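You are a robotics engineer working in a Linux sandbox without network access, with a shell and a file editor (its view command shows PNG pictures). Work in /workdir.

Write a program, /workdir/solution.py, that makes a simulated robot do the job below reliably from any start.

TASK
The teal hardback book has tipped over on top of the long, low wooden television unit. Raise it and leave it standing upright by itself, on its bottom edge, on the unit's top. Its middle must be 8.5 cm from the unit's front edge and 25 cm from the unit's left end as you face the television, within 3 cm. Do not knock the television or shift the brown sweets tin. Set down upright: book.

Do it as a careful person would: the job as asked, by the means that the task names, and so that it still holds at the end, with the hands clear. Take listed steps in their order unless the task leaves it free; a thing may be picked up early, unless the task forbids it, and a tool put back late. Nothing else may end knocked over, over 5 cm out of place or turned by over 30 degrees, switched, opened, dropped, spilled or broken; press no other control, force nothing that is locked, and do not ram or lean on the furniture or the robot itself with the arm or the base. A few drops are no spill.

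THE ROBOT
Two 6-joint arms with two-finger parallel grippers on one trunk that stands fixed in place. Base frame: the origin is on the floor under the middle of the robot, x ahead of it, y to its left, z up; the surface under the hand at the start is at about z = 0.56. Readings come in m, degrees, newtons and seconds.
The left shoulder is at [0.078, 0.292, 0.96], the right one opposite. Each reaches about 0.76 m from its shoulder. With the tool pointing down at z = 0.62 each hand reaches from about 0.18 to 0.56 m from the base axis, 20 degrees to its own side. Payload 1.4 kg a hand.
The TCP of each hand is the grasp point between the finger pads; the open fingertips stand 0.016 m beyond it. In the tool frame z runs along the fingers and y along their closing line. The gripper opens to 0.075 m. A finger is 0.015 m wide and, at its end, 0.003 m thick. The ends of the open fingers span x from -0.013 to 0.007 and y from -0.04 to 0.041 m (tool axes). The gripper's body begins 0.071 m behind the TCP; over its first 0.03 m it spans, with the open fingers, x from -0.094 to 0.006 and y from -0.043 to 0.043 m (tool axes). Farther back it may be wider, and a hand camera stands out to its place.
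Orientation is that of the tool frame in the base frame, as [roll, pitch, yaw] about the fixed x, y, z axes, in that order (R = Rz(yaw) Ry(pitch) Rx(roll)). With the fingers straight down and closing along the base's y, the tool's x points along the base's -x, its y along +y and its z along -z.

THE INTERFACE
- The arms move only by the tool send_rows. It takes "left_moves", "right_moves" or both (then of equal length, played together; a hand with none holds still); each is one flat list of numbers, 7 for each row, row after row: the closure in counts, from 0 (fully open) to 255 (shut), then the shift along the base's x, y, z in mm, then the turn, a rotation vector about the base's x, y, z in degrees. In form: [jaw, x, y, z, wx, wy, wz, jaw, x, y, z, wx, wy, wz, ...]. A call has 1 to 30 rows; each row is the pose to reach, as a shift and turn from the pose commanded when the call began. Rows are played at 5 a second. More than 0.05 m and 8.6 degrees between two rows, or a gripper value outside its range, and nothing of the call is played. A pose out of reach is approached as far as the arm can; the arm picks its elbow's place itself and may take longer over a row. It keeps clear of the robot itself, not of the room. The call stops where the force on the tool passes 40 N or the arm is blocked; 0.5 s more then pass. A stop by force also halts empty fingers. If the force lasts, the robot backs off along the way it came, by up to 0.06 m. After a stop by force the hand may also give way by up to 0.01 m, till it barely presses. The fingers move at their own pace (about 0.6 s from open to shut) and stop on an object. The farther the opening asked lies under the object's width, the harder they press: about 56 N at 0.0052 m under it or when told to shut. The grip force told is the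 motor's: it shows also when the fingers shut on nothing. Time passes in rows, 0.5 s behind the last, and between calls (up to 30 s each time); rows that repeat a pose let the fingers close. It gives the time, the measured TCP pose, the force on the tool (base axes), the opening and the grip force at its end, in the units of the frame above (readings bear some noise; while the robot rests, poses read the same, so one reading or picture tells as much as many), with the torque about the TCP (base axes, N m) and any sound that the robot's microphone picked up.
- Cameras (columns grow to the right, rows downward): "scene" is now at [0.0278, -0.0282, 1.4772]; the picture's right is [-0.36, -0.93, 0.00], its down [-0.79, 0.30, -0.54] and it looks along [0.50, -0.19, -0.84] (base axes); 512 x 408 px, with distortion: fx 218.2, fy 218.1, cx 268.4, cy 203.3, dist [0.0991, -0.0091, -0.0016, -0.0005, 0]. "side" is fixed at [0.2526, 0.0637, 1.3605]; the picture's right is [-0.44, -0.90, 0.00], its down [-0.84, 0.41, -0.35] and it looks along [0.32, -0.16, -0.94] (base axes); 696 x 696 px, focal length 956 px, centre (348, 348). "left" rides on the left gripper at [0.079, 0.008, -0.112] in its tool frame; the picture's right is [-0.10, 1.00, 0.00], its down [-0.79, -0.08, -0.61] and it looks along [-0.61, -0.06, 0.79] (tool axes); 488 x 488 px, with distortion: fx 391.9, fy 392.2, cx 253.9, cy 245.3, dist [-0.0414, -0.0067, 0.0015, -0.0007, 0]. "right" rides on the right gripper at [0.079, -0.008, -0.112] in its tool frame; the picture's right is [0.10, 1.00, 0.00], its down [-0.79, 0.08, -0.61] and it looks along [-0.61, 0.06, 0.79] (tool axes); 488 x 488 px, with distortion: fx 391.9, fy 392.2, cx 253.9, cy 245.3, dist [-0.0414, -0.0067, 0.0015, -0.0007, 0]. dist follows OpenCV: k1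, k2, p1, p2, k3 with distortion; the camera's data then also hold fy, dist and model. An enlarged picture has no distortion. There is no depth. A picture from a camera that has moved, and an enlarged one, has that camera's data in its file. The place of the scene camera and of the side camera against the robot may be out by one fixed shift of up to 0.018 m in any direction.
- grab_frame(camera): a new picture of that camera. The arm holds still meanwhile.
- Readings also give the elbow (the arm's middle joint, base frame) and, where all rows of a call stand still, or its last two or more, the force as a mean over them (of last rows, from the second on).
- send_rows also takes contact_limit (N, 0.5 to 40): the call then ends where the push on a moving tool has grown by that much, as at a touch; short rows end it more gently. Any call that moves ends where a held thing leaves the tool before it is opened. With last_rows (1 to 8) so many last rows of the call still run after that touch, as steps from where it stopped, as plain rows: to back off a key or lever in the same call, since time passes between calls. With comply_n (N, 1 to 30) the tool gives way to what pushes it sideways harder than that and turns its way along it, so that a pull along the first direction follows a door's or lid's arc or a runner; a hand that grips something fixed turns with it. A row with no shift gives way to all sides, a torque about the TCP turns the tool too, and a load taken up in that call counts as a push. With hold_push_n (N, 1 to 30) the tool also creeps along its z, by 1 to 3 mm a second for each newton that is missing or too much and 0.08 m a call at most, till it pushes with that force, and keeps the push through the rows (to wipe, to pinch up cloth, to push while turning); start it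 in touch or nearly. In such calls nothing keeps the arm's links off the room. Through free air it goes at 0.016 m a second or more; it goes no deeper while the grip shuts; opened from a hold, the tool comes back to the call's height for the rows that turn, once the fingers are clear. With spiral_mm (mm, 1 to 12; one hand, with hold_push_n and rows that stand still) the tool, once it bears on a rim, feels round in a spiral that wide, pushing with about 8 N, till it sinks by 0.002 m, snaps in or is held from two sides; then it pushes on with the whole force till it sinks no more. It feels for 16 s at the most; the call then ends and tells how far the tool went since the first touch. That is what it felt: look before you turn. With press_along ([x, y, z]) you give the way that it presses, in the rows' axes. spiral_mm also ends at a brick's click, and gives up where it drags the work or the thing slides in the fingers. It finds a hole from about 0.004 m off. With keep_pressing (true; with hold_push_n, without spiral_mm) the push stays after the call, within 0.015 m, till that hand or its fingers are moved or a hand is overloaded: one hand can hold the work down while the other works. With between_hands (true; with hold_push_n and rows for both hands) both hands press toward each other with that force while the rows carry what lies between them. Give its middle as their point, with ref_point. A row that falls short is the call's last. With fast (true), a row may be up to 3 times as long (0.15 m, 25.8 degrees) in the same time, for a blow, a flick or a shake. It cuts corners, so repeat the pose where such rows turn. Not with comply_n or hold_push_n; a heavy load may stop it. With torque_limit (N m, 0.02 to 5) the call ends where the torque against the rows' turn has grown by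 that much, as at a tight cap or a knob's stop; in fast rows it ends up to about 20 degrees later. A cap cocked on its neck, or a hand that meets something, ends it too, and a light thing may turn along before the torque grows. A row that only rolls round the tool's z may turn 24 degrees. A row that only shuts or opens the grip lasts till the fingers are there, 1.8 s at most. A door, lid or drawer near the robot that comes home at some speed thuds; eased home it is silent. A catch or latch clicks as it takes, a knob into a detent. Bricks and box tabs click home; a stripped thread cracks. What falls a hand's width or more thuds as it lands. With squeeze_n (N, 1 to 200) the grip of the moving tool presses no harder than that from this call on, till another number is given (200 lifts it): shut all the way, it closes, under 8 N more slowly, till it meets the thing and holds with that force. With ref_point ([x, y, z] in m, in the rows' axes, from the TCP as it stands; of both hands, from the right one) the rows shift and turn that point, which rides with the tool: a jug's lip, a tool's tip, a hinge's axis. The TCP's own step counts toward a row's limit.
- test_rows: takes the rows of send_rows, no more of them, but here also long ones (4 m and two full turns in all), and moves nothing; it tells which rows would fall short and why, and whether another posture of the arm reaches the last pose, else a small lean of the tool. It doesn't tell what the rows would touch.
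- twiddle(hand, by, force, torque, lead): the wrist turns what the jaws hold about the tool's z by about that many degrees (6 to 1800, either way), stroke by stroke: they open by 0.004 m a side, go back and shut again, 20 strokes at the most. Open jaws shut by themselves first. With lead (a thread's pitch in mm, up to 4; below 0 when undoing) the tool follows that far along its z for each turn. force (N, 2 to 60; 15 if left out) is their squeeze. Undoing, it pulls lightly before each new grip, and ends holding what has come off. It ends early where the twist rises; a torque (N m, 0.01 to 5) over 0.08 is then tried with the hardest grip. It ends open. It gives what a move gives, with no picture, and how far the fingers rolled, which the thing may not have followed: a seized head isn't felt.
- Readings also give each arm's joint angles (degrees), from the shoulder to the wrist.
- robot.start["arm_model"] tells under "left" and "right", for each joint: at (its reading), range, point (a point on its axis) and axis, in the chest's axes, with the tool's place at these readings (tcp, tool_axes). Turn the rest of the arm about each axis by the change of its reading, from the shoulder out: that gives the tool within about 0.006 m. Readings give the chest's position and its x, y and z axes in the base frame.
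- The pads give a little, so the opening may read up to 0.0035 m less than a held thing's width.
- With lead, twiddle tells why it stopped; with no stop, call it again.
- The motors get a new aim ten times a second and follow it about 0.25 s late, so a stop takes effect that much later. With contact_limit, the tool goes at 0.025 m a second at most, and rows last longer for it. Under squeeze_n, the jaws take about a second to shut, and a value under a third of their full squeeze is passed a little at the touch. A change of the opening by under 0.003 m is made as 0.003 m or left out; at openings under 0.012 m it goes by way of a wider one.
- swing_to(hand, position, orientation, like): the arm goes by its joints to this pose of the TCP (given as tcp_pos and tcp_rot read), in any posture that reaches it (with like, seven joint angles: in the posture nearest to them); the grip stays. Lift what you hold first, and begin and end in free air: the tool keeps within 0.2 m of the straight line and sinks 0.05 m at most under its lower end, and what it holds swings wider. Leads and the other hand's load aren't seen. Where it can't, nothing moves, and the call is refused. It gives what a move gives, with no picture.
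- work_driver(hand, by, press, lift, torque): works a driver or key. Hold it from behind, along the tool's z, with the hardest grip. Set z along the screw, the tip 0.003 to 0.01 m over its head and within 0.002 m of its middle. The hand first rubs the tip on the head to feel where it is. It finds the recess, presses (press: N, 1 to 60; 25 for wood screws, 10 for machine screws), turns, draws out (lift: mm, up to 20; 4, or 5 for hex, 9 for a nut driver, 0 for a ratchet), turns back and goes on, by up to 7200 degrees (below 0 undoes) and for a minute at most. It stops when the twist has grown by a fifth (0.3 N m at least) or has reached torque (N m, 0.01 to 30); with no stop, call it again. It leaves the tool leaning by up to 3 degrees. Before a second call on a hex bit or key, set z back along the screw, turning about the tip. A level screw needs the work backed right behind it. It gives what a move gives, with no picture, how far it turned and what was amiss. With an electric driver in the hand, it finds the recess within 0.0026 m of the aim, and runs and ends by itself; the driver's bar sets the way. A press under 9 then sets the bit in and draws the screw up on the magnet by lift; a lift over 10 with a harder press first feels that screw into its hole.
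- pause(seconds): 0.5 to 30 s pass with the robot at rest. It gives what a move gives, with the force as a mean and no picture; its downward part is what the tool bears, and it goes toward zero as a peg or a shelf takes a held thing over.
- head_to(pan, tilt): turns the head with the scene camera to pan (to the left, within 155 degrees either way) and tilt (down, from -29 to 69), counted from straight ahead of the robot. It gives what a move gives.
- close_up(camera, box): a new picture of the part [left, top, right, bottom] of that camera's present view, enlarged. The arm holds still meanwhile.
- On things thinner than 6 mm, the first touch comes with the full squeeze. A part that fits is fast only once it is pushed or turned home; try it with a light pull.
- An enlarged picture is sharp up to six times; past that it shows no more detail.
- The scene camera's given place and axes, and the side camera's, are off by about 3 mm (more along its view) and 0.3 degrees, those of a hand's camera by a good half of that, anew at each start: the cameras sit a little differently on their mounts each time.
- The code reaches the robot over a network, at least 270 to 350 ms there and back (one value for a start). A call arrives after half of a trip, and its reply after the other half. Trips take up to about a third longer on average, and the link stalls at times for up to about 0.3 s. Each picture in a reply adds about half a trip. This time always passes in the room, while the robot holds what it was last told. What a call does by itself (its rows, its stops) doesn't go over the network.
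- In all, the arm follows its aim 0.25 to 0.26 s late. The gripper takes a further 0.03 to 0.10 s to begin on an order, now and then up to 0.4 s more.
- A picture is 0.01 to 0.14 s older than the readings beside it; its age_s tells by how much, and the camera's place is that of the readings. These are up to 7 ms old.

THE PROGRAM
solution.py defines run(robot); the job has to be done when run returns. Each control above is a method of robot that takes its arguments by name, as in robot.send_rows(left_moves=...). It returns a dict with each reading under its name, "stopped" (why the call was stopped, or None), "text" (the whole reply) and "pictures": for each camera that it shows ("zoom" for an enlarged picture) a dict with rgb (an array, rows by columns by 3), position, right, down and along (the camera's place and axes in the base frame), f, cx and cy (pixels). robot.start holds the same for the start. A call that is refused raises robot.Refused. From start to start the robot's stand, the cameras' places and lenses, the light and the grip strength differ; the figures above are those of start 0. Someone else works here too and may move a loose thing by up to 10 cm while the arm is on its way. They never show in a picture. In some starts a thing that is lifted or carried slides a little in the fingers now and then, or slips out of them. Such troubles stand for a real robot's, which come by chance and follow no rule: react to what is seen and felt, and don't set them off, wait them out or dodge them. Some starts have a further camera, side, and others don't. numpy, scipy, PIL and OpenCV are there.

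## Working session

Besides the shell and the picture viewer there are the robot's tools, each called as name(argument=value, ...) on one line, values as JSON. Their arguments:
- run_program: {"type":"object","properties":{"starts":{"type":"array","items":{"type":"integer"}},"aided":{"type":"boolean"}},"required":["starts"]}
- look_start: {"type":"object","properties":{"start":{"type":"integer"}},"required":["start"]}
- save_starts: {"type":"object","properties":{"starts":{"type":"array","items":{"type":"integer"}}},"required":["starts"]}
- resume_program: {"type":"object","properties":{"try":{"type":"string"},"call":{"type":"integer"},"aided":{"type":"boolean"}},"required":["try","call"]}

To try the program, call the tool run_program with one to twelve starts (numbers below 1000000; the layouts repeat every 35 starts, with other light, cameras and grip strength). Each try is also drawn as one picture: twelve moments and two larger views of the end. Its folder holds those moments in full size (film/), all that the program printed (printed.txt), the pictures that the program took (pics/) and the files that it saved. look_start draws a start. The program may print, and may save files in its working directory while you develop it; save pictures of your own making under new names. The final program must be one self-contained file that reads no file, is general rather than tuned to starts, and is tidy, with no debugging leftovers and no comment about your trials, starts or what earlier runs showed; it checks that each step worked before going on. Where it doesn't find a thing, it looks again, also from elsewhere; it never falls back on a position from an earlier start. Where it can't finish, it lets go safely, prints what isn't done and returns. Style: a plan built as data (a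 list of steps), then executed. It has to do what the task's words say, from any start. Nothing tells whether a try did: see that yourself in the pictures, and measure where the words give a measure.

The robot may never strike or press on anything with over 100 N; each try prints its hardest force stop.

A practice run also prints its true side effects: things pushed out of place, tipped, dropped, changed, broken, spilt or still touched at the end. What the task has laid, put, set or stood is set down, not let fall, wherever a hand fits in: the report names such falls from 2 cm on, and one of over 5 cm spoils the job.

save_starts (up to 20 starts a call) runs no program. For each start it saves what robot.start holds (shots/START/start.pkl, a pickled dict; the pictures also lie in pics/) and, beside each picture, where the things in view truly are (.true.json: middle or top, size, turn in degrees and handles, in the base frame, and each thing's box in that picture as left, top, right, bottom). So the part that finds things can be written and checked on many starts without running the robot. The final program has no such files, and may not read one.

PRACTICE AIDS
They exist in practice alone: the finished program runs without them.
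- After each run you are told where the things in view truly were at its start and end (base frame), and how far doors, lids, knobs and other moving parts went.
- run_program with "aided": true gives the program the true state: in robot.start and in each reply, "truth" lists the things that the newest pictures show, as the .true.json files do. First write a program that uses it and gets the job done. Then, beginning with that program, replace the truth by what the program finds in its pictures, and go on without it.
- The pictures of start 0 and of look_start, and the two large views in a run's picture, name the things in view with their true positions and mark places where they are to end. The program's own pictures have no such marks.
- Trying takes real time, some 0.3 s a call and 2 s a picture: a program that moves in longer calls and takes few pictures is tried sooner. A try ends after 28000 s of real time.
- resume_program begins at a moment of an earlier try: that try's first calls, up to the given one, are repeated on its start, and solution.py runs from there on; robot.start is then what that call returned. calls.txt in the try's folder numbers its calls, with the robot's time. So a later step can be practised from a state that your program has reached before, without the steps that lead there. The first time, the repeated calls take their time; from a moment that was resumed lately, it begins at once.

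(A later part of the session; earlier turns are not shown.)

```bash
cd /workdir/dev && cat p6_job.py
```

```text
# ---------------------------------------------------------------- the steps

class Job:
    """The steps of the job, and what is known between them."""

    def __init__(self, robot):
        self.robot, self.head = robot, Head(robot)
        self.arms = {hand: Arm(robot, hand) for hand in ("left", "right")}
        self.room = self.book = self.arm = self.grasp = self.touch = self.slide = None
        self.twist = np.zeros(3)      # how far the working hand is truly turned from its reading
        self.in_hand = None           # the book in the tool's axes, while it is held

    def fold_arms(self):
        """Draw the hands in and raise them; one that is out at the side may be behind something, so it goes over it."""
        for arm in self.arms.values():
            if arm.q[0] < ASIDE:
                arm.travel([*lifted_out(arm.hand, arm.q), RAISED], LADEN)
            else:
                arm.travel([FOLDED, RAISED])
            if not arm.is_parked():
                raise Trouble(f"the {arm.hand} arm didn't fold")

    def survey(self):
        """Find the book, the unit, the television and the tin, turning the head until they show."""
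        reason = "no teal book is in view"
        for pan, tilt in ((0, 50), (-50, 50), (50, 50), (0, 65), (-100, 50), (100, 50)):
            self.head.turn_to(pan, tilt)
            spot = self.head.teal_spot()
            if spot is None:
                continue
            self.head.aim_at(spot)
            try:
                return self.measure(spot)
            except Trouble as trouble:
                reason = trouble
        raise Trouble(reason)

    def measure(self, spot):
        picture, wide = BookPicture(self.head.enlarge(spot, NEAR)), self.head.enlarge(spot, WIDE)
        height, slack = (self.room.frame[2, 3], 0.004) if self.room else (TOP_HEIGHT, 0.012)
        book = find_book(picture, height, slack, self.book)
        if not picture.shows(book):
            raise Trouble("what is teal there doesn't look like the book on the unit")
        if self.room is None:
            frame, depth = find_unit(wide, lowest(book), book[:3, 3])
            self.room = Room(frame, depth, find_television(wide, frame), None)
        x, y, _ = self.room.local(book[:3, 3])
        sunk, ray = self.room.frame[2, 3] - lowest(book), book[:3, 3] - wide.position
        if x < 0 or not 0 < y < self.room.depth or abs(sunk) > 0.02:
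            raise Trouble("the book isn't on the unit's top")
        self.book = nudged(book, sunk * ray / ray[2])
        self.room.tin = find_tin(BookPicture(wide), self.book, self.room.frame, self.room.depth)

    def off_place(self):
        """How far the book's middle is from its place; infinite unless it stands on its bottom edge."""
        if angle(self.book[:3, 1], Z) > 4:
            return np.inf
        return np.linalg.norm(self.room.local(self.book[:3, 3])[:2] - PLACE)

    def placings(self, hands):
        return {hand: placing_costs(hand, self.room, self.head.view.position, holds()) for hand in hands}

    def choose_plan(self):
        """The steps that come next for the book as it lies now."""
        placings = self.placings(self.arms)
        self.grasp, self.twist = best_grasp(self.book, self.room, placings), np.zeros(3)
        if abs(self.book[2, 2]) > 0.9:
            self.slide = slide_for(self.book, self.room, placings, self.grasp.cost - 12 if self.grasp else WORST)
            stroke = None if self.slide is None else best_stroke(self.book, self.room, self.slide)
            if stroke:
                self.arm, self.touch = self.arms[stroke[0]], stroke[1]
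                return SLIDE_OUT
        if self.grasp is None:
            raise Trouble("no finger gets behind the book, and it can't be slid to the edge")
        self.arm = self.arms[self.grasp.hand]
        return STAND_UP

    def find_again(self, guess):
        """Find the book that rests on the top near this pose."""
        picture = BookPicture(self.head.enlarge(guess[:3, 3], NEAR))
        height = self.room.frame[2, 3]
        starts = [nudged(guess, shift) for shift in 0.02 * np.array([0 * X, X, -X, Y, -Y])]
        book = best_fit(picture, starts, lambda T: np.r_[resting(height, 0.002)(T), near(guess, 0.03, 5)(T)], 0.025)
        if not picture.shows(book, 0.45):
            raise Trouble("the book doesn't show by the fingers")
        self.book = book

    def go_to(self, q, pace=FREE):
        path = free_path(self.arm.hand, self.arm.goal, q, self.room, self.book)
        if path is None:
            raise Trouble("there is no free way for the hand")
        self.arm.travel(path, pace)

    def at_book(self, tool):
        """The reading at which the tool truly has this pose in the book's axes."""
        return nudged(self.book @ tool, spin=-self.twist)

    def check_unmoved(self):
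        picture = BookPicture(self.head.enlarge(self.book[:3, 3], NEAR))
        if not picture.shows(self.book, 0.4):
            raise Trouble("the book is no longer where it was")

    def sight(self, shift, spin):
        """Fit the book in the hand's camera, which tells where the hand truly is to within `shift` and `spin`."""
        tool = self.arm.tool
        photo = self.robot.grab_frame(camera=self.arm.hand)["pictures"][self.arm.hand]
        picture = BookPicture(View(photo, grey_gains(photo["rgb"][-110:])), hollows=1)
        believed = nudged(tool, spin=self.twist)
        truly = lambda seen: self.book @ inverse(seen) @ tool
        prior = lambda seen: near(believed, shift, spin)(truly(seen))
        seen = best_fit(picture, [tool @ inverse(believed) @ self.book], prior, 2.5 * shift)
        if picture.support(seen)[0] < 0.2:
            raise Trouble("the hand's camera doesn't see the book where it should be")
        offset, self.twist = gap(tool, truly(seen))
        self.head.shift = self.head.shift - offset
        self.book, self.room = nudged(self.book, -offset), self.room.shifted(-offset)

    def look_from(self, tool):
        """Go near this pose in the book's axes, and see there where the book and the hand are."""
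        self.go_to(roomy_posture(self.arm.hand, self.book @ tool, self.room, self.book))
        self.check_unmoved()
        self.sight(0.015, 4)

    def touch_cover(self):
        arm = self.arm
        self.look_from(self.touch @ pose(position=[0.04, 0, -0.11]))
        arm.grip(0)
        self.go_to(arm.reach(nudged(self.at_book(self.touch), 0.025 * Z)), LADEN)
        self.check_unmoved()
        arm.learn()
        arm.line(nudged(self.at_book(self.touch), -0.006 * Z))

    def draw_out(self):
        """Press the fingertips on the cover and draw the book along, as long as they have the top under them."""
        arm, way, start = self.arm, unit(self.slide), self.book[:3, 3]
        arm.point = TIP
        push = arm.within_means(DRAG * way - PRESS * Z)
        for share in (0.15, 0.4, 0.8):
            arm.line(arm.tool, LADEN, share * push * Z)
            if arm.tool[2, 3] < self.at_book(self.touch)[2, 3] - 0.025:
                raise Trouble("the fingertips have missed the cover")
        aim, moved = arm.tool, 0
        for _ in range(6):
            free = run_left(self.book, self.room, carry(arm.tool, TIP), way)
            stride = min(0.045, np.linalg.norm(self.slide) - moved, free)
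            if stride < 0.005 or free < 0.012:
                break
            aim = nudged(aim, stride * way + (arm.tool[2, 3] - aim[2, 3]) * Z)
            arm.line(aim, LADEN, push)
            self.find_again(nudged(self.book, 0.8 * stride * way))
            moved = (self.book[:3, 3] - start) @ way
        if moved < 0.005:
            raise Trouble("the book doesn't follow the fingertips")

    def size_up(self):
        """Look at a cover with the hand's camera and choose the grasp anew; for a quite different one, look again."""
        side = np.sign((shoulder(self.arm.hand) - self.book[:3, 3]) @ self.book[:3, 2])
        outlook = lambda entry: nudged(backed_out(entry), [0.03 * entry[0, 0], 0.025, 0.06 * side])
        first = self.grasp.entry
        self.look_from(outlook(first))
        self.grasp = best_grasp(self.book, self.room, self.placings([self.arm.hand]))
        if self.grasp is None:
            raise Trouble("it lies out of this hand's reach")
        if apart(first, self.grasp.entry)[1] > 25:
            self.look_from(outlook(self.grasp.entry))

    def approach(self):
        """Go to just outside the book's edge, with a closer look on the way."""
        self.go_to(self.arm.reach(self.at_book(backed_out(self.grasp.entry, RUN_IN + 0.012))), LADEN)
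        self.sight(0.005, 1.5)
        self.arm.line(self.at_book(backed_out(self.grasp.entry)))
        self.arm.settle()

    def enter(self):
        self.check_unmoved()
        self.arm.line(self.at_book(self.grasp.entry))
        self.arm.settle(2)
        if apart(self.at_book(self.grasp.entry), self.arm.tool)[0] > 0.012:
            raise Trouble("the fingers didn't get round the book")

    def check_held(self):
        if not 0.8 < self.arm.width / (2 * HALF[2]) < 1.2:
            raise Trouble("the book isn't between the fingers")

    def take(self):
        """Shut lightly, tip the book on its far corner till it is square to the jaws, and only then grip hard."""
        arm, grasp = self.arm, self.grasp
        self.in_hand = inverse(nudged(grasp.held, spin=-self.twist @ self.book[:3, :3]))
        corners = carry(self.book, CORNERS)
        pivot = CORNERS[np.argmin(corners[:, 2] - 0.1 * np.linalg.norm(corners - arm.tool[:3, 3], axis=1))]
        square = self.book @ grasp.entry @ inverse(grasp.held)
        square = nudged(square, carry(self.book, pivot) - carry(square, pivot))
        square = nudged(square, max(self.room.frame[2, 3] - lowest(square), 0) * Z)
        arm.point = self.in_hand[:3, 3]
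        arm.trail = []
        arm.grip(0, LIGHT)
        arm.line(square @ inverse(self.in_hand), force=WEIGHT / 2 * Z)
        arm.grip(0)
        self.check_held()

    def watch(self, height_slack=np.inf):
        """Find the held book with the head's camera; this also follows any slide in the fingers."""
        self.check_held()
        tool, held = self.arm.tool, inverse(self.in_hand)
        picture = BookPicture(self.head.enlarge(carry(tool, self.in_hand[:3, 3]), NEAR))
        slid = near(np.eye(4), 0.015, np.array([8, 20, 8]))      # a swivel between the pads is the likeliest
        prior = lambda T: np.r_[slid(inverse(tool) @ T @ held), resting(self.room.frame[2, 3], height_slack)(T)]
        starts = [tool @ pose(turn(swing * Y), aside * Y) @ self.in_hand
                  for swing in (0, 25, -25) for aside in (0, 0.02, -0.02)]
        book = best_fit(picture, starts, prior, 0.025)
        if not picture.shows(book, 0.45):
            raise Trouble("the book doesn't show in the hand")
        self.book, self.in_hand = book, inverse(self.arm.tool) @ book
        self.arm.point = self.in_hand[:3, 3]

    def lift(self):
        """Raise the book straight up till it is clear of the top and the tin."""
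        for _ in range(4):
            self.watch()
            room_under = lambda rise: clearance(self.room.solids(), carry(self.book, BOOK_SKIN) + rise * Z).min()
            if room_under(0) > 0.012:
                return
            rise = next(rise for rise in np.arange(0, 0.2, 0.004) if room_under(rise) > 0.024)
            self.arm.line(nudged(self.arm.tool, rise * Z), force=WEIGHT * Z)
            self.arm.settle(1)
        raise Trouble("the book doesn't come clear of the top")

    def over_place(self, height):
        return nudged(leaning(placed(self.room, self.grasp.yaw, self.grasp.lean), self.grasp.lean), height * Z)

    def carry_over(self):
        """Turn the book upright on the way to its place."""
        arm, grasp = self.arm, self.grasp
        (cost,), (grasp.yaw,), (grasp.lean,) = placing_costs(arm.hand, self.room, self.head.view.position,
                                                             inverse(self.in_hand)[None])
        if not np.isfinite(cost):
            raise Trouble("the book's place is out of reach with this hold")
        path = carrying_path(arm.hand, arm.goal, arm.reach(self.over_place(HOVER) @ inverse(self.in_hand)),
                             self.room, self.in_hand, grasp.held)
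        if path is None:
            raise Trouble("there is no free way for the book")
        arm.travel(path, LADEN)

    def steer(self, book, shift, spin, times):
        """Look and correct till the held book has this pose."""
        for _ in range(times):
            self.watch()
            off = apart(self.book, book)
            if off[0] < shift and off[1] < spin:
                return True
            self.arm.learn()
            self.arm.line(book @ inverse(self.in_hand))
        return False

    def land(self, tool):
        """Lower the book till the top bears it; tell the shift to its place, or as near as the arm can right it."""
        arm, grasp = self.arm, self.grasp
        arm.line(tool)
        arm.line(nudged(tool, -0.003 * Z), force=0 * Z)
        if arm.tool[2, 3] < tool[2, 3] - 0.022:
            raise Trouble("the book doesn't come down on the top")
        self.watch(height_slack=0.002)
        upright = on_its_foot(self.book, grasp.lean, self.room.frame[2, 3])
        last = pose(arm.tool[:3, :3], (upright @ inverse(self.in_hand))[:3, 3])
        nearer = np.outer(np.linspace(0, -0.02, 11), outward(arm.hand, last))
        shifts = gap(upright, placed(self.room, grasp.yaw, grasp.lean))[0] + nearer
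        return max(shifts, key=lambda shift: min(joints_for(arm.hand, nudged(last, shift))[1], 2))

    def set_down(self):
        """Set the book on its bottom edge, and again if it lands off its place."""
        arm = self.arm
        self.steer(self.over_place(HOVER), 0.006, 2, 4)
        tool = self.over_place(0) @ inverse(self.in_hand)
        tool = nudged(tool, SLACK * outward(arm.hand, tool))
        miss = self.land(tool)
        for _ in range(2):
            raised = np.array([nudged(tool, HOVER * Z), nudged(tool, HOVER * Z + miss)])
            if np.linalg.norm(miss) < 0.008 or joints_for(arm.hand, raised)[1].min() < 0:
                break
            arm.line(raised[0], force=WEIGHT * Z)
            arm.line(raised[1])
            tool = nudged(tool, miss)
            miss = self.land(tool)
        arm.trim = np.zeros(6)

    def let_go(self):
        """Loosen the jaws to a cage, guide the book upright on its bottom edge, and open."""
        arm, lean = self.arm, self.grasp.lean
        upright = on_its_foot(self.book, lean, self.room.frame[2, 3])
        held = inverse(self.book) @ arm.tool
        skews = np.linspace(0, lean, 9)
        tools = [pose(arm.tool[:3, :3], (leaning(upright, lean - skew) @ held)[:3, 3]) for skew in skews]
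        arm.follow(arm.reach(tools), GENTLE, openings=cage(held, skews))
        arm.settle(1)
        for _ in range(4):
            self.find_again(upright)
            righted = nudged(arm.tool, 2 * HALF[1] * (Z - self.book[:3, 1]) * [0.9, 0.9, 0])
            if angle(self.book[:3, 1], Z) < 2.5 or joints_for(arm.hand, righted)[1] < 0:
                break
            arm.learn()
            arm.line(righted)
        if angle(self.book[:3, 1], Z) > 5:
            raise Trouble("the book doesn't come upright")
        arm.grip(OPENING)
        self.in_hand = None

    def withdraw(self):
        arm = self.arm
        if not arm.is_parked():
            back = 0.05 * Z if arm.opening == 0 else -RUN_IN * arm.tool[:3, 2]
            arm.trim = np.zeros(6)
            arm.line(arm.tool, force=0 * Z)
            way_out = np.array([nudged(arm.tool, share * back) for share in np.linspace(0, 1, 9)[1:]])
            arm.follow(np.clip(joints_for(arm.hand, way_out)[0], LOW, HIGH), LADEN)
            self.go_to(RAISED)
        arm.grip(OPENING)
        self.arm = None

    def break_off(self):
        """After a step has failed: lay a book that is still held back where it was taken, let go and withdraw."""
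        if self.in_hand is not None:
            with suppress(Trouble):
                self.arm.retrace()
            self.arm.force, self.in_hand = np.zeros(3), None
            self.arm.grip(OPENING)
        if self.arm is not None:
            self.withdraw()


TRIES = 10
BEGIN = [("fold the arms out of the view", Job.fold_arms)]
LOOK = [("find the book and the furniture", Job.survey)]
SLIDE_OUT = [("put the fingertips on the cover", Job.touch_cover),
             ("draw the book over the front edge", Job.draw_out),
             ("withdraw the hand", Job.withdraw)]
STAND_UP = [("look at the book from close by", Job.size_up),
            ("bring the hand to the book", Job.approach),
            ("put the fingers round the book", Job.enter),
            ("take hold of the book", Job.take),
            ("lift the book", Job.lift),
            ("carry the book over its place", Job.carry_over),
            ("set the book down", Job.set_down),
            ("let go of the book", Job.let_go),
            ("withdraw the hand", Job.withdraw)]


def execute(job, plan):
    """Run the plan's steps in turn; at the first that fails, say why and get the hand clear."""
    for name, step in plan:
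        try:
            step(job)
        except (Trouble, job.robot.Refused) as trouble:
            print(f"Could not {name}: {trouble}.")
            job.break_off()
            return False
    return True


def run(robot):
    job = Job(robot)
    try:
        execute(job, BEGIN)
        for tries_left in range(TRIES, -1, -1):
            if not execute(job, LOOK):
                break
            if job.off_place() < 0.7 * TOLERANCE:
                print(f"The book stands upright, {100 * job.off_place():.1f} cm from its place.")
                return
            if tries_left:
                execute(job, job.choose_plan())
    except (Trouble, robot.Refused) as trouble:
        print(f"Could not go on: {trouble}.")
    print("Not done: the book is not known to stand upright at its place.")
```

```bash
cd /workdir/dev && cat p3_arm.py && cat p9_debug.py
```

```text
# ---------------------------------------------------------------- the arms' shape and reach

LOW, HIGH = np.array([-148, -88, 18, -88, 2, -118.]), np.array([173, 118, 175, 88, 178, 118.])
UPPER, FORE, WRIST, TOOL = 0.264, np.array([0.245, 0, 0.06]), 0.074, np.array([0.044, 0, 0.1663])
GIVE = np.array([0.72, 0.8, 0.88, 5.6, 6, 5.7])       # degrees per N m by which the motors yield
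FLEX = np.array([0, 0.25, 0.3, 0, 0, 0])              # and by which the joints yield beyond their readings
FRICTION = np.array([0.1, 0.6, 0.4, 0.3, 0.25, 0.25])  # degrees by which a moving joint trails
SLACK = 0.004                                         # how far the hand comes inward as it sets a load down
WEIGHT, MOST_FRICTION = 7.0, 40.0                     # the book's weight and what the pads are trusted with, in N
OPENING, TIP = 0.075, np.array([-0.002, 0, 0.016])    # the jaws' widest; the fingertips in the tool's axes
HAND_BALLS = np.array([[-0.02, 0.05, -0.055, 0.024], [-0.02, -0.05, -0.055, 0.024], [-0.065, 0.055, -0.07, 0.025],
                       [-0.065, -0.055, -0.07, 0.025], [-0.015, 0.025, -0.088, 0.024], [-0.015, -0.025, -0.088, 0.024],
                       [-0.075, 0, -0.095, 0.03], [-0.044, 0, -0.125, 0.036], [-0.044, 0, -0.17, 0.036],
                       [0.03, 0, -0.12, 0.014], [0.083, 0, -0.117, 0.022]])     # x, y, z, radius in the tool's axes
PADS = np.array([[np.interp(z, [-0.06, 0, 0.016], edge), 0, z] for z in np.arange(16, -50, -1) / 1000
                 for edge in ([-0.045, -0.013, -0.007], [0.007, 0.007, 0.003])])   # the two edges of a finger's face
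FINGERS = np.array([[x, side * (OPENING / 2 + y), z] for x, _, z in PADS if round(1000 * z) % 8 == 0
                    for side in (1, -1) for y in (0, np.interp(z, [-0.018, 0.016], [0.022, 0.003]))])


def mirror(hand):
    return 1 if hand == "right" else -1


def shoulder(hand):
    return np.array([0.06, -0.3 * mirror(hand), 0.96])


def outward(hand, tool):
    """The level direction from the shoulder to the tool."""
    return unit((tool[:3, 3] - shoulder(hand)) * [1, 1, 0])


def about(axis, degrees):
    return turn(np.asarray(degrees)[..., None] * axis)


def chain(hand, q):
    """For rows of joint angles: the tool's poses, and balls (middles, radii) that cover arm and hand."""
    q, side = np.atleast_2d(q), mirror(hand)
    R = about(Z, side * q[:, 0])
    root = shoulder(hand) + 0.02 * R[:, :, 0]
    R = R @ about(Y, q[:, 1])
    elbow = root + UPPER * R[:, :, 2]
    R = R @ about(Y, q[:, 2] - 90)
    crook, wrist = elbow + R @ [0.04, 0, 0.06], elbow + R @ FORE
    R = R @ about(Y, q[:, 3])
    knuckle, motor = wrist + WRIST * R[:, :, 0], wrist + R @ [WRIST, 0, 0.06]
    R = R @ about(Z, side * (90 - q[:, 4])) @ about(X, side * q[:, 5]) @ turn(90 * Y)
    tools = np.tile(np.eye(4), (len(q), 1, 1))
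    tools[:, :3, :3], tools[:, :3, 3] = R, knuckle + R @ TOOL
    links = [elbow, *(crook + (wrist - crook) * k for k in (0, 0.33, 0.66, 1)), motor]
    middles = np.concatenate([np.stack(links, 1), carry_all(tools, HAND_BALLS[:, :3])], 1)
    return tools, middles, np.array([0.06, 0.05, 0.04, 0.04, 0.048, 0.04, *HAND_BALLS[:, 3]])


def carry_all(poses, points):
    return points @ poses[:, :3, :3].transpose(0, 2, 1) + poses[:, None, :3, 3]


def joints_for(hand, tools):
    """Joint angles for tool poses, and how far they are from the arm's limits (degrees; 2 mm count as one)."""
    side, x, z = mirror(hand), tools[..., :3, 0], tools[..., :3, 2]
    knuckle = tools[..., :3, 3] - tools[..., :3, :3] @ TOOL - shoulder(hand)
    heading = np.arctan2(knuckle[..., 1], knuckle[..., 0])
    ahead = np.stack([np.cos(heading), np.sin(heading), 0 * heading], -1)
    across = np.cross(Z, ahead)
    dot = lambda a, b: (a * b).sum(-1)
    pitch = np.arctan2(-z[..., 2], dot(z, ahead))
    out, up = dot(knuckle, ahead) - 0.02 - WRIST * np.cos(pitch), knuckle[..., 2] + WRIST * np.sin(pitch)
    fore, span = np.linalg.norm(FORE), np.maximum(np.hypot(out, up), 0.02)
    corner = lambda a, b, c: np.degrees(np.arccos(np.clip((a * a + b * b - c * c) / (2 * a * b), -1, 1)))
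    lift = 90 - np.degrees(np.arctan2(up, out)) - corner(UPPER, span, fore)
    bend = 180 - corner(UPPER, fore, span) + np.degrees(np.arctan2(FORE[2], FORE[0]))
    level = np.cross(across, np.cos(pitch)[..., None] * ahead - np.sin(pitch)[..., None] * Z)
    q = np.stack([side * np.degrees(heading), lift, bend, (np.degrees(pitch) - lift - bend + 270) % 360 - 180,
                  90 - side * np.degrees(np.arcsin(np.clip(dot(z, across), -1, 1))),
                  side * np.degrees(np.arctan2(dot(x, np.cross(z, level)), dot(x, level)))], -1)
    spare = np.minimum(q - LOW + [0, 0, 90, 0, 0, 0], HIGH - q).min(-1)
    return q, np.minimum(spare, 500 * (UPPER + fore - span))


def torques(hand, q, point, force):
    """The joints' torques with which this point of the tool exerts the force."""
    places = lambda angles: carry_all(chain(hand, angles)[0], point[None])[:, 0]
    work = [((places(q + 0.1 * joint) - places(q)) * force).sum(1) for joint in np.eye(6)]
    return np.stack(work, 1) / np.radians(0.1)


# ---------------------------------------------------------------- what is in the way

def box(frame, low, high):
    """An obstacle: the transform to its middle's axes, and its half size."""
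    low, high = np.array(low, float), np.array(high, float)
    return inverse(frame @ pose(position=(low + high) / 2)), (high - low) / 2


def distance(obstacle, points):
    to_middle, half = obstacle
    beyond = np.abs(to_middle[:3, :3] @ points.reshape(-1, 3).T + to_middle[:3, 3:]) - half[:, None]
    return (np.sqrt((np.maximum(beyond, 0) ** 2).sum(0)) + np.minimum(beyond.max(0), 0)).reshape(points.shape[:-1])


def clearance(obstacles, points):
    """How far the points are from the nearest obstacle, up to a metre."""
    return np.min([np.ones(points.shape[:-1]), *(distance(obstacle, points) for obstacle in obstacles)], axis=0)


def share_hidden(eye, points, middles, radii):
    """For each row of balls: the share of the points that they hide from the eye."""
    length = np.linalg.norm(points - eye, axis=1)
    run = (middles - eye) @ (points - eye).T / length
    crossed = ((middles - eye) ** 2).sum(-1, keepdims=True) - run ** 2 < radii[:, None] ** 2
    return (crossed & (run < length) & (run > 0)).any(1).mean(1)


KNOTS = 25      # postures along a path
BOOK_SKIN = np.array(list(itertools.product(*(np.linspace(-h, h, n) for h, n in zip(HALF, (7, 9, 2))))))
TRUNK = [box(np.eye(4), [-0.08, -0.41, 0.84], [0.16, 0.41, 0.9]), box(np.eye(4), [-0.12, -0.12, 0], [0.12, 0.12, 0.9]),
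         box(np.eye(4), [-0.07, -0.05, 0.9], [0.03, 0.05, 1.55])]


class Room:
    """The unit and what stands on it and round it."""

    def __init__(self, frame, depth, screen, tin):
        self.frame, self.depth, self.screen, self.tin = frame, depth, screen, tin

    def tins(self):
        return [] if self.tin is None else [box(self.frame, [*self.tin[0], 0], [*self.tin[1], TIN[2]])]

    def solids(self):
        """What the hand works close to: the unit with its doors and handles, and the tin."""
        return [box(self.frame, [0, -0.02, -0.6], [2, self.depth, 0]),
                box(self.frame, [0, -0.055, -0.6], [2, 0, -0.04])] + self.tins()

    def shunned(self):
        """What gets a wide berth: the television and its feet, the walls of the corner, and the robot's trunk."""
        left, front = self.screen
        return [box(self.frame, [left - 0.015, front - 0.005, 0], [2, front + 0.07, 0.5]),
                box(self.frame, [left + 0.06, front - 0.075, 0], [2, front + 0.1, 0.05]),
                box(self.frame, [-1, self.depth - 0.03, -0.6], [2, 2, 2]),
                box(self.frame, [-1, -2, -0.6], [-0.17, 2, 2])] + TRUNK

    def shifted(self, shift):
        return Room(nudged(self.frame, shift), self.depth, self.screen, self.tin)

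    def standing(self, yaw):
        """The book upright at its place."""
        return self.frame @ pose(turn(yaw * Z) @ turn(90 * X), [*PLACE, HALF[1]])

    def local(self, points):
        return carry(inverse(self.frame), points)


def arm_clearance(hand, q, obstacles):
    tools, middles, radii = chain(hand, q)
    fingertips = carry_all(tools, FINGERS[:8])
    return np.concatenate([clearance(obstacles, middles) - radii, clearance(obstacles, fingertips)], 1)


def short_of(values, wanted):
    return (np.maximum(wanted - values, 0) ** 2).reshape(len(values), -1).sum(1)


def roomy_posture(hand, tool, room, book):
    """The joint angles that come nearest to the tool's pose while well clear of everything."""
    things = room.solids() + room.shunned() + [box(book, -HALF, HALF)]

    def cost(q):
        shift, spin = apart(chain(hand, q)[0][0], tool)
        return (shift / 0.02) ** 2 + (spin / 8) ** 2 + 1e5 * short_of(arm_clearance(hand, q, things), 0.04)[0]

    return minimize(cost, np.clip(joints_for(hand, tool)[0], LOW + 3, HIGH - 3), bounds=np.c_[LOW + 3, HIGH - 3]).x


def smooth_path(draft, penalty):
    """A short, smooth path of joint angles between the draft's ends that keeps penalty(rows of angles) small."""
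    def whole(inner):
        return np.vstack([draft[0], inner.reshape(-1, 6), draft[-1]])

    def cost(inner):
        path = whole(inner)
        steps, q = np.diff(path, axis=0), path[1:-1]
        tried = penalty(np.concatenate([q] + [q + 0.01 * joint for joint in np.eye(6)])).reshape(7, -1)
        outside = np.maximum(q - HIGH + 7, 0) - np.maximum(LOW + [7, 7, 14, 7, 7, 7] - q, 0)
        slope = (tried[1:] - tried[0]).T / 0.01 + 2 * (steps[:-1] - steps[1:]) + 4 * outside
        return (steps ** 2).sum() + tried[0].sum() + 2 * (outside ** 2).sum(), slope.ravel()

    return whole(minimize(cost, draft[1:-1].ravel(), jac=True, method="L-BFGS-B", options={"maxiter": 150}).x)


def free_path(hand, start, end, room, book):
    """A path for the empty hand, or None."""
    solids = room.solids() + [box(book, -HALF, HALF)]
    ends = np.array([start, end])
    berths = [np.minimum(wanted, arm_clearance(hand, ends, things).min(0))
              for things, wanted in ((solids, 0.04), (room.shunned(), 0.06))]

    def penalty(q):
        return 4e5 * (short_of(arm_clearance(hand, q, solids), berths[0])
                      + short_of(arm_clearance(hand, q, room.shunned()), berths[1]))

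    path = smooth_path(np.linspace(start, end, KNOTS), penalty)
    least = np.minimum(0.012, np.minimum(*berths) - 0.004)
    return path if (arm_clearance(hand, path, solids + room.shunned()) > least).all() else None


def bearing(held):
    """The points of a finger's face that bear on the cover, in the book's axes."""
    pads = carry(held, PADS)[:, :2]
    return pads[(np.abs(pads) < HALF[:2]).all(1)]


def swivelling(held, ups):
    """The friction that keeps the book from swivelling between the pads; `ups` tell where up is, in its axes."""
    pads = bearing(held)
    x, y = pads.mean(0)
    return WEIGHT * np.abs(ups @ [-y, x, 0]) / np.linalg.norm(pads - [x, y], axis=1).mean()


def carrying_path(hand, start, end, room, in_hand, held):
    """A path on which the book goes straight, hangs well, stays low over the top and touches nothing, or None."""
    def books(q):
        return chain(hand, q)[0] @ in_hand

    first, last = books([start, end])
    shift, spin = gap(first, last)

    def penalty(q):
        poses = books(q)
        skin = carry_all(poses, BOOK_SKIN)
        stray = np.linalg.norm((skin.mean(1) - first[:3, 3] - shift / 2)[:, :2], axis=1)
        berth = clearance(room.shunned(), skin).min(1)
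        spare = np.c_[room.local(skin.mean(1))[:, :2] - [0.12, 0.075], np.linalg.norm(shift[:2]) / 2 - stray,
                      0.05 - skin[..., 2].min(1) + room.frame[2, 3], berth - 0.07]
        return (4e5 * (short_of(arm_clearance(hand, q, room.solids()), 0.03)
                       + short_of(arm_clearance(hand, q, room.shunned()), 0.045)
                       + short_of(clearance(room.solids(), skin).min(1), 0.025)
                       + short_of(clearance(room.tins(), skin).min(1), 0.042) + short_of(berth, 0.042))
                + 5e4 * short_of(spare, 0) + short_of(MOST_FRICTION - swivelling(held, poses[:, 2, :3]), 18))

    straight = [nudged(first, share * shift, share * spin) for share in np.linspace(0, 1, KNOTS)[1:-1]]
    raised = np.array([nudged(book, (room.frame[2, 3] + 0.045 - lowest(book)) * Z) for book in straight])
    between = joints_for(hand, raised @ inverse(in_hand))[0]
    for draft in np.vstack([start, between, end]), np.linspace(start, end, KNOTS):
        path = smooth_path(draft, penalty)
        skin = carry_all(books(path[2:-2]), BOOK_SKIN)
        if (clearance(room.solids(), skin).min() > 0.005 and clearance(room.shunned(), skin).min() > 0.02
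                and arm_clearance(hand, path[2:-2], room.solids() + room.shunned()).min() > 0.01
                and (path >= LOW).all() and (path <= HIGH).all()):
            return path
    return None




# ================================================================ development only
import pickle, time, warnings
warnings.simplefilter("ignore")
np.set_printoptions(precision=1, suppress=True, linewidth=200)
_LOG = []
_TRACE = []
_print = print
def _say(*a): _TRACE.append(" ".join(map(str, a)))
def print(*a): _print(*a); _say("PRINT", *a)
_state = {"job": None, "step": "", "truth": None}
def _rel(job, T):
    if job.room is None or T is None: return ""
    b = inverse(job.room.frame) @ T
    return "c%s up%s yaw%.0f low%.1f" % (b[:3, 3] * 1000, np.degrees(np.arcsin(np.clip(b[2, :3], -1, 1))), np.degrees(np.arctan2(b[1, 0], b[0, 0])), lowest(b) * 1000)
def _tr():
    t = _state["truth"] or {}
    b, n = t.get("book"), t.get("sweets tin")
    return (" TRUE %s yaw%s tilt%s z%s" % (b["centre"], b.get("yaw"), b.get("tilt"), b.get("foot_top_z")) if b else "") + (" tin %s" % n["centre"] if n else "")
class _Spy:
    def __init__(self, robot): self._r = robot; self.start = robot.start; self.Refused = robot.Refused; self.n = 0
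    def __getattr__(self, name):
        f = getattr(self._r, name)
        def g(**kw):
            r = f(**kw); self.n += 1; _state["reply"] = r
            if r.get("truth"): _state["truth"] = {t["name"]: t for t in r["truth"]}
            if r.get("stopped") or "short" in r.get("text", ""): _say("   !! call", self.n, name, r.get("stopped"), "|", r["text"][:300].replace("\n", " "))
            for k in r:
                if "sound" in k: _say("   !! sound", self.n, r[k])
            for cam, pic in (r.get("pictures") or {}).items():
                job = _state["job"]
                _LOG.append(dict(tag="%d %s" % (self.n, _state["step"]), cam=cam, pic=pic, n=self.n, truth=_state["truth"], shift=job.head.shift.copy() if job else 0, gains=job.head.gains if job else None, tool=job.arm.tool if job and job.arm else None))
            return r
        return g
_shows = BookPicture.shows
_support = BookPicture.support
def _sup(self, book):
    s = _support(self, book); _state["support"] = np.round(s, 2).tolist()
    if _LOG: _LOG[-1]["fit"] = book
    return s
BookPicture.support = _sup
def _wrap(cls, name, after):
    f = getattr(cls, name)
    def g(self, *a, **k):
        try: return f(self, *a, **k)
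        finally: after(self)
    setattr(cls, name, g)
def _moved(arm):
    s, w = gap(chain(arm.hand, arm.goal)[0][0], arm.tool)
    _say("     #%d %s q%s e%s mm%s deg%.1f w%.1f F%s R%s" % (arm.robot.n, arm.hand[0], arm.q, arm.q - arm.goal, s * 1000, np.linalg.norm(w), arm.width * 1000, arm.force, np.round(_state["reply"][arm.hand + "_contact_force"]).astype(int)))
_wrap(Arm, "follow", _moved); _wrap(Arm, "grip", _moved)
for _n in ("watch", "measure", "check_unmoved", "find_again"):
    _wrap(Job, _n, lambda job, _n=_n: _say("   #%d %s %s sup%s%s" % (job.robot.n, _n, _rel(job, job.book), _state.get("support"), _tr()) + (" held %s %s" % (inverse(job.in_hand)[:3, 3] * 1000, turn_of(inverse(job.grasp.held) @ inverse(job.in_hand))) if job.in_hand is not None else "")))
_wrap(Job, "sight", lambda job: _say("   #%d sight shift%s twist%s sup%s" % (job.robot.n, job.head.shift * 1000, job.twist, _state.get("support"))))
def _step(name, f):
    def g(job, *a):
        _state.update(job=job, step=f.__name__); t0 = time.process_time(); _say("*", name, "(call %d)" % job.robot.n)
        if f.__name__ == "size_up": _say("   first choice cost%.1f lean%.0f" % (job.grasp.cost, job.grasp.lean))
        try: return f(job, *a)
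        finally:
            if f.__name__ == "survey" and job.room: _say("   room", job.room.frame[:3, 3] * 1000, "depth %.3f" % job.room.depth, "tv", job.room.screen * 1000, "tin", None if job.room.tin is None else job.room.tin.ravel() * 1000)
            if f.__name__ == "touch_cover": _say("   stroke", job.arm.hand, job.touch[:3, 3] * 1000, "z", (job.book @ job.touch)[:3, 2] @ job.room.frame[:3, :3] * 100, "shift", job.slide @ job.room.frame[:3, :3] * 1000)
            if f.__name__ in ("size_up", "carry_over") and job.grasp:
                G = job.grasp; z = G.held[:3, 2]
                _say("   grasp %s at%s slant%.0f way%.0f skew%s depth%.0f yaw%.0f lean%.0f cost%.1f" % (G.hand, G.held[:3, 3] * 1000, np.degrees(np.arctan2(z[0], -z[1])), G.held[2, 1], turn_of(inverse(G.held) @ G.entry), (HALF[1] - carry(G.held, TIP)[1]) * 1000, G.yaw, G.lean, G.cost))
    return g
for _P in (BEGIN, LOOK, SLIDE_OUT, STAND_UP): _P[:] = [(name, _step(name, f), *rest) for name, f, *rest in _P]
_run = run
def run(robot):
    try: _run(_Spy(robot))
    finally:
        for l in _LOG:
            l["pic"] = dict(l["pic"]); l["pic"]["rgb"] = cv2.imencode(".png", np.ascontiguousarray(l["pic"]["rgb"]))[1]
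        pickle.dump(_LOG, open("log.pkl", "wb")); open("trace.txt", "w").write("\n".join(_TRACE) + "\n")
```

```bash
cd /workdir && ls runs | tail -30; ls runs/042*; cat runs/042*/printed.txt; head -c 9000 runs/042*/trace.txt; cat dev/t23.py
```

```text
033_start203
033_start215
033_start238
033_start273
033_start308
034_start175
034_start180
034_start198
034_start215
034_start238
034_start273
035_start1000
035_start1001
035_start1002
035_start1003
035_start1004
035_start1005
035_start1006
035_start1007
035_start1008
035_start1009
035_start1010
035_start1011
041_start1000
041_start1007
041_start1080
041_start2159
041_start2225
041_start2340
042_start1007
calls.txt
film
film.png
log.pkl
pics
printed.txt
solution.py
trace.txt
Could not draw the book over the front edge: the left arm was stopped in row 14 (left hand): the arm was blocked (hand on something outside); the commanded pose is now the measured one.
Could not draw the book over the front edge: the left arm was stopped in row 13 (left hand): the arm was blocked (hand on something outside); the commanded pose is now the measured one.
Could not draw the book over the front edge: the left arm was stopped in row 13 (left hand): the arm was blocked (hand on something outside); the commanded pose is now the measured one.
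Could not draw the book over the front edge: the left arm was stopped in row 14 (left hand): the arm was blocked (hand on something outside); the commanded pose is now the measured one.
Could not draw the book over the front edge: the left arm was stopped in row 13 (left hand): the arm was blocked (hand on something outside); the commanded pose is now the measured one.
Could not draw the book over the front edge: the left arm was stopped in row 13 (left hand): the arm was blocked (hand on something outside); the commanded pose is now the measured one.
Could not draw the book over the front edge: the left arm was stopped in row 13 (left hand): the arm was blocked (hand on something outside); the commanded pose is now the measured one.
Could not draw the book over the front edge: the left arm was stopped in row 14 (left hand): the arm was blocked (hand on something outside); the commanded pose is now the measured one.
The book stands upright, 0.1 cm from its place.
* fold the arms out of the view (call 0)
     #2 l q[ 24.  -14.7  64.5  -9.9  89.8  24.2] e[ 0.   0.3 -0.5  0.1 -0.2  0.2] mm[-0.1 -0.8  1.2] deg0.3 w74.9 F[0. 0. 0.] R[-1  2 -7]
     #4 r q[ 23.9 -14.5  65.1 -10.8  90.3  23.9] e[-0.1  0.5  0.1 -0.8  0.3 -0.1] mm[ 4.2  0.3 -0.3] deg0.5 w74.9 F[0. 0. 0.] R[0 0 0]
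* find the book and the furniture (call 4)
   #10 measure c[225.5  75.6  17.4] up[  0.1  -0.6 -89.4] yaw-10 low0.0 sup[0.94, 1.0] TRUE [0.574, 0.071, 0.576] yaw-47.0 tilt90 z[0.56, 0.592]
   room [675.7 280.8 554. ] depth 0.424 tv [395.6 199. ] tin [ 34.  108.5 144.  191.5]
* put the fingertips on the cover (call 10)
     #12 l q[ 31.   58.8  88.3  10.9 103.2  88.6] e[ 0.4 -1.1  1.7 -0.8  0.8  0.4] mm[-3.7  0.8  2.4] deg0.7 w74.9 F[0. 0. 0.] R[1 0 2]
   #13 check_unmoved c[225.5  75.6  17.4] up[  0.1  -0.6 -89.4] yaw-10 low0.0 sup[0.78, 1.0] TRUE [0.574, 0.071, 0.576] yaw-47.0 tilt90 z[0.56, 0.592] tin [0.73, 0.124, 0.577]
   #14 sight shift[-6.3 -1.1  6.7] twist[ 0.3 -1.3  1.8] sup[0.84, 1.0]
     #15 l q[ 31.   58.9  88.3  11.2 103.2  88.7] e[ 0.4 -1.   1.7 -0.5  0.8  0.5] mm[-5.1  1.6  1.1] deg0.7 w0.0 F[0. 0. 0.] R[-3  2  2]
     #16 l q[23.7 75.3 68.1 13.8 98.7 80.3] e[ 0.3 -1.4  2.2 -1.3  0.5  0.3] mm[-2.1 -1.   4.2] deg0.7 w0.0 F[0. 0. 0.] R[-6  3  2]
   #17 check_unmoved c[225.5  75.6  17.4] up[  0.1  -0.6 -89.4] yaw-10 low0.0 sup[0.86, 1.0] TRUE [0.574, 0.071, 0.576] yaw-47.0 tilt90 z[0.56, 0.592] tin [0.73, 0.124, 0.577]
     #18 l q[23.6 81.4 62.4 13.9 98.5 80.2] e[ 0.2 -0.9  0.4  0.5  0.3  0.2] mm[ 0.3 -1.6  5.6] deg0.2 w0.0 F[0. 0. 0.] R[-9  4  6]
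   stroke left [  7.2   3.2 -30.1] z [-28.5  31.2 -90.6] shift [ -0.  -22.3   0. ]
* draw the book over the front edge (call 18)
     #19 l q[23.6 80.8 63.  13.  98.4 80.3] e[-0.  -0.6  0.6 -0.9 -0.1  0.1] mm[ 3.2 -1.7  4.7] deg1.0 w0.0 F[-0.   0.  -2.5] R[ 5 -2  2]
     #20 l q[23.6 80.2 63.2 12.3 98.2 80.3] e[-0.  -0.6  0.2 -0.7 -0.2  0. ] mm[ 3.9 -2.4  5.5] deg1.1 w0.0 F[-0.   0.  -6.8] R[0 0 8]
     #21 l q[23.6 79.  64.3 10.9 97.9 80.6] e[-0.  -1.2  1.  -1.4 -0.3  0.3] mm[ 4.9 -3.2  8.9] deg1.7 w0.0 F[ -0.    0.  -13.5] R[ 0  0 19]
   !! call 22 send_rows stopped in row 14 (left hand): the arm was blocked (hand on something outside); the commanded pose is now the measured one | time: 214.9 left_tcp_pos: [0.5605, 0.0634, 0.6116] left_tcp_rot: [-150.8, 10.2, -116.7] left_contact_force: [-4.8, 1.9, 6.3] left_wrist_torque: [-0.02, 0.05, 0.01] left_gripper_width: 0.0 left_grip_force: 35.7 left_joint angles: [23.0, 76.6, 0.0, 77.9, -4.5, 97.1, 81.7] left_elbow: [0.315, 0.1923, 1
     #22 l q[23.  76.6 77.9 -4.5 97.1 81.7] e[0. 0. 0. 0. 0. 0.] mm[0. 0. 0.] deg0.0 w0.0 F[0. 0. 0.] R[-5  2  6]
PRINT Could not draw the book over the front edge: the left arm was stopped in row 14 (left hand): the arm was blocked (hand on something outside); the commanded pose is now the measured one.
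     #23 l q[23.  76.7 77.5 -2.4 97.1 81.5] e[-0.   0.1 -0.4  2.1 -0.  -0.2] mm[-5.3  2.3 -3.2] deg1.8 w0.0 F[0. 0. 0.] R[-5  1  2]
     #24 l q[23.  69.  82.4  5.4 97.2 80.6] e[-0.   1.2 -0.2  4.   0.1 -0.9] mm[-19.4   8.7 -17.1] deg5.2 w0.0 F[0. 0. 0.] R[ 3 -1 -4]
     #26 l q[ 23.3 -13.   60.9  -9.3  89.3  24.5] e[-0.7  2.  -4.1  0.7 -0.7  0.5] mm[-1.9  2.  12. ] deg1.4 w0.0 F[0. 0. 0.] R[ 3 -1  5]
     #27 l q[ 23.2 -13.1  60.9  -9.3  89.1  24.5] e[-0.8  1.9 -4.1  0.7 -0.9  0.5] mm[-3.   2.4 12.4] deg1.6 w74.9 F[0. 0. 0.] R[ 1  0 -1]
* find the book and the furniture (call 27)
   #33 measure c[226.4  70.1  17.3] up[  0.1  -0.6 -89.4] yaw-10 low0.0 sup[0.93, 1.0] TRUE [0.569, 0.074, 0.576] yaw-47.0 tilt90 z[0.56, 0.592]
   room [669.5 279.7 560.7] depth 0.424 tv [395.6 199. ] tin [ 36.  108.5 144.  191.5]
* put the fingertips on the cover (call 33)
     #35 l q[ 31.2  56.4  92.    9.9 103.   88.6] e[ 0.1 -0.8  1.4 -0.6  0.4 -0.1] mm[-3.5  2.5  0.6] deg0.4 w74.9 F[0. 0. 0.] R[ 4 -2  0]
   #36 check_unmoved c[226.4  70.1  17.3] up[  0.1  -0.6 -89.4] yaw-10 low0.0 sup[0.77, 1.0] TRUE [0.569, 0.074, 0.576] yaw-47.0 tilt90 z[0.56, 0.592] tin [0.73, 0.124, 0.577]
   #37 sight shift[-6.6 -1.   6.8] twist[ 0.4 -1.4  1.9] sup[0.83, 1.0]
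     #38 l q[ 31.3  56.5  92.2  10.2 103.2  89.1] e[ 0.2 -0.7  1.6 -0.3  0.6  0.4] mm[-5.9  3.6 -1.5] deg0.8 w0.0 F[0. 0. 0.] R[-1  1  1]
     #39 l q[23.5 74.4 70.7 12.5 98.3 79.9] e[ 0.3 -1.1  2.  -1.1  0.3  0.1] mm[-3.8 -0.3  1.9] deg0.3 w0.0 F[0. 0. 0.] R[-4  1  2]
   #40 check_unmoved c[226.4  70.1  17.3] up[  0.1  -0.6 -89.4] yaw-10 low0.0 sup[0.86, 1.0] TRUE [0.569, 0.074, 0.576] yaw-47.0 tilt90 z[0.56, 0.592] tin [0.73, 0.124, 0.577]
     #41 l q[23.4 80.2 65.1 12.1 98.3 79.9] e[ 0.2 -0.8  0.2  0.3  0.3  0.1] mm[ 2.2 -1.9  6.5] deg0.4 w0.0 F[0. 0. 0.] R[-9  2  7]
   stroke left [  7.2   3.1 -30.1] z [-28.5  31.2 -90.6] shift [ -0.  -16.7   0. ]
* draw the book over the front edge (call 41)
     #42 l q[23.3 79.8 65.4 11.5 98.3 79.8] e[-0.1 -0.4  0.3 -0.6 -0.  -0.1] mm[ 3.2 -0.3  3.7] deg0.7 w0.0 F[-0.   0.  -2.5] R[1 0 4]
     #43 l q[23.2 79.2 65.6 11.  98.  79.8] e[-0.1 -0.6  0.2 -0.5 -0.3  0. ] mm[ 3.4 -1.4  5.1] deg0.9 w0.0 F[-0.   0.  -6.8] R[-2  0 10]
     #44 l q[23.3 78.2 66.1 10.2 97.7 79.9] e[ 0.1 -1.   0.4 -0.8 -0.3  0.1] mm[ 4.8 -4.1  8.8] deg1.4 w0.0 F[ -0.    0.  -13.5] R[ 2  0 18]
   !! call 45 send_rows stopped in row 13 (left hand): the arm was blocked (hand on something outside); the commanded pose is now the measured one | time: 277.9 left_tcp_pos: [0.5626, 0.063, 0.6117] left_tcp_rot: [-151.0, 10.1, -117.0] left_contact_force: [-4.4, 0.9, 6.2] left_wrist_torque: [0.01, 0.02, -0.01] left_gripper_width: 0.0 left_grip_force: 37.4 left_joint angles: [22.8, 76.9, 0.0, 76.8, -3.5, 96.8, 81.4] left_elbow: [0.3149, 0.193, 1.
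     #45 l q[22.8 76.9 76.8 -3.5 96.8 81.4] e[0. 0. 0. 0. 0. 0.] mm[0. 0. 0.] deg0.0 w0.0 F[0. 0. 0.] R[-4  1  6]
PRINT Could not draw the book over the front edge: the left arm was stopped in row 13 (left hand): the arm was blocked (hand on something outside); the commanded pose is now the measured one.
     #46 l q[22.9 77.  76.6 -1.4 96.9 81.2] e[ 0.1  0.1 -0.2  2.1  0.1 -0.2] mm[-7.   2.2 -4.2] deg2.0 w0.0 F[0. 0. 0.] R[-5  1  3]
     #47 l q[23.  69.5 81.   6.6 97.1 80.5] e[ 0.1  1.4 -0.7  4.3  0.2 -0.7] mm[-18.    7.3 -16.5] deg5.0 w0.0 F[0. 0. 0.] R[ 4 -2 -3]
     #49 l q[ 23.6 -13.7  61.8  -9.1  89.7  24.1] e[-0.4  1.3 -3.2  0.9 -0.3  0.1] mm[-3.   2.5  9.5] deg1.0 w0.0 F[0. 0. 0.] R[ 0  1 -4]
     #50 l q[ 23.6 -13.8  61.9  -9.5  89.5  24.1] e[-0.4  1.2 -3.1  0.5 -0.5  0.1] mm[-4.7  2.6 10.6] deg1.4 w74.9 F[0. 0. 0.] R[ 0 -1  0]
* find the book and the furniture (call 50)
   #56 measure c[227.2  67.3  17.6] up[ -0.   -0.8 -89.2] yaw-11 low0.0 sup[0.92, 1.0] TRUE [0.567, 0.075, 0.576] yaw-47.0 tilt90 z[0.56, 0.592]
   room [669.1 279.9 560.9] depth 0.424 tv [395.6 199. ] tin [ 34.  108.5 144.  191.5]
* put the fingertips on the cover (call 56)
     #58 l q[ 25.9  60.4  75.6  29.3  93.5 100.6] e[-0.2 -1.   0.2  0.9  0.7 -0.1] mm[1.2 3.1 7. ] deg0.7 w74.9 F[0. 0. 0.] R[-4  2  2]
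   #59 check_unmoved c[227.2  67.3  17.6] up[ -0.   -0.8 -89.2] yaw-11 low0.0 sup[0.84, 1.0] TRUE [0.567, 0.075, 0.576] yaw-47.0 tilt90 z[0.56, 0.592] tin [0.73, 0.124, 0.577]
   #60 sight shift[-5.3  0.4  7.3] twist[ 1.  -0.8  2. ] sup[0.81, 1.0]
     #61 l q[ 26.   60.5  75.6  29.5  93.5 100.6] e[-0.1 -0.9  0.2  1.1  0.7 -0.1] mm[-0.3  2.9  5.9] deg0.8 w0.0 F[0. 0. 0.] R[0 1 2]
     #62 l q[20.3 78.  59.6 27.5 90.2 93.6] e[ 0.1 -1.5  1.5 -0.3  0.5  0.2] mm[0.5 0.4 7.3] deg0.6 w0.0 F[0. 0. 0.] R[-7  1  4]
   #63 check_unmoved c[227.2  67.3  17.6] up[ -0.   -0.8 -89.2] yaw-11 low0.0 sup[0.86, 1.0] TRUE [0.567, 0.075, 0.576] yaw-47.0 tilt90 z[0.56, 0.592] tin [0.73, 0.124, 0.577]
     #64 l q[20.2 84.5 54.4 26.3 89.6 93.2] e[-0.  -0.7  0.6 -0.1 -0.1 -0.2] mm[ 0.8 -0.5  4.3] deg0.3 w0.0 F[0. 0. 0.] R[-7  2  6]
   stroke left [  4.1   1.8 -31.5] z [-11.9  23.  -96.6] shift [ -0.  -13.9   0. ]
* draw the book over the front edge (call 64)
     #65 l q[20.2 84.2 54.  26.9 89.7 93.1] e[-0.  -0.3 -0.4  0.6  0.1 -0.1] mm[ 1.9 -0.4  3.7] deg0.2 w0.0 F[-0.   0.  -2.7] R[-2  0  4]
     #66 l q[20.2 83.6 54.  26.6 89.9 93. ] e[-0.  -0.6  0.  -0.3  0.2 -0.1] mm[ 4.5 -1.   5.7] deg0.9 w0.0 F[-0.   0.  -7.3] R[2 1 8]
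     #67 l q[20.1 82.6 54.2 26.1 89.7 92.8] e[-0.1 -1.1  0.2 -0.5 -0.2 -0.2] mm[ 6.4 -1.9  9.7] deg1.4 w0.0 F[ -0.    0.  -14.6] R[-3  0 19]
   !! call 68 send_rows stopped in row 13 (left hand): the arm was blocked (hand on something outside); the commanded pose is now the measured one | time: 340.4 left_tcp_pos: [0.5676, 0.0667, 0.6125] left_tcp_rot: [-158.6, -2.2, -107.5] left_contact_force: [-5.3, 2.4, 5.8] left_wrist_torque: [0.02, 0.03, -0.04] left_gripper_width: 0.0 left_grip_force: 36.9 left_joint angles: [19.9, 80.3, 0.0, 65.7, 12.5, 88.8, 93.0] left_elbow: [0.3232, 0.205, 1
     #68 l q[19.9 80.3 65.7 12.5 88.8 93. ] e[0. 0. 0. 0. 0. 0.] mm[0. 0. 0.] deg0.0 w0.0 F[0. 0. 0.] R[-5  2  6]
PRINT Could not draw the book over the front edge: import re, glob, sys
import numpy as np
sys.path.insert(0,'/workdir')
exec("".join(open(f).read() for f in sorted(glob.glob('/workdir/dev/p[0-6]_*.py'))))
np.set_printoptions(precision=1, suppress=True, linewidth=200)
num=lambda s: np.array([float(x) for x in s.replace(',',' ').split()])
for f in sorted(glob.glob('/workdir/runs/0[12]*/trace.txt')):
    L=open(f).read().split('\n')
    i=0
    while i<len(L):
        if L[i].startswith('* draw'):
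            j=i+1; out=[]; last=None; first=None
            for k in range(i,0,-1):
                m=re.search(r'TRUE \[([^\]]*)\]',L[k])
                if m: last=num(m.group(1)); break
            z=last[2] if last is not None else 0
            tip=None
            while j<len(L) and not L[j].startswith('*'):
                m=re.search(r'#\d+ ([lr]) q\[([^\]]*)\].* w([\d.]+) F\[([^\]]*)\](?: R\[([^\]]*)\])?',L[j])
                if m:
                    hand='left' if m.group(1)=='l' else 'right'
                    T=chain(hand,num(m.group(2)))[0][0]; F=num(m.group(4))
                    p=carry(T,TIP)
                    if np.hypot(*F[:2])>1:
                        way=unit([*F[:2],0])
                        if first is None: first="down%s "%(-T[2,:3]*100)+"%s y.way %.2f x.way %.2f z.way %.2f F%s"%(hand[0],T[:3,1]@way,T[:3,0]@way,T[:3,2]@way,F)
                        out.append("tip%.0f(R%.0f)"%((p-tip)@way*1000, np.linalg.norm(num(m.group(5))) if m.group(5) else 0))
                    tip=p
                m=re.search(r'TRUE \[([^\]]*)\]',L[j])
                if m and last is not None:
                    c=num(m.group(1)); out.append("b%.0f"%(np.linalg.norm(c-last)*1000)); last=c
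                if '!! call' in L[j]: out.append("STOP")
                j+=1
            print(f.split('/')[-2], "z%.3f"%z, first, " ".join(out))
            i=j
        else: i+=1
```

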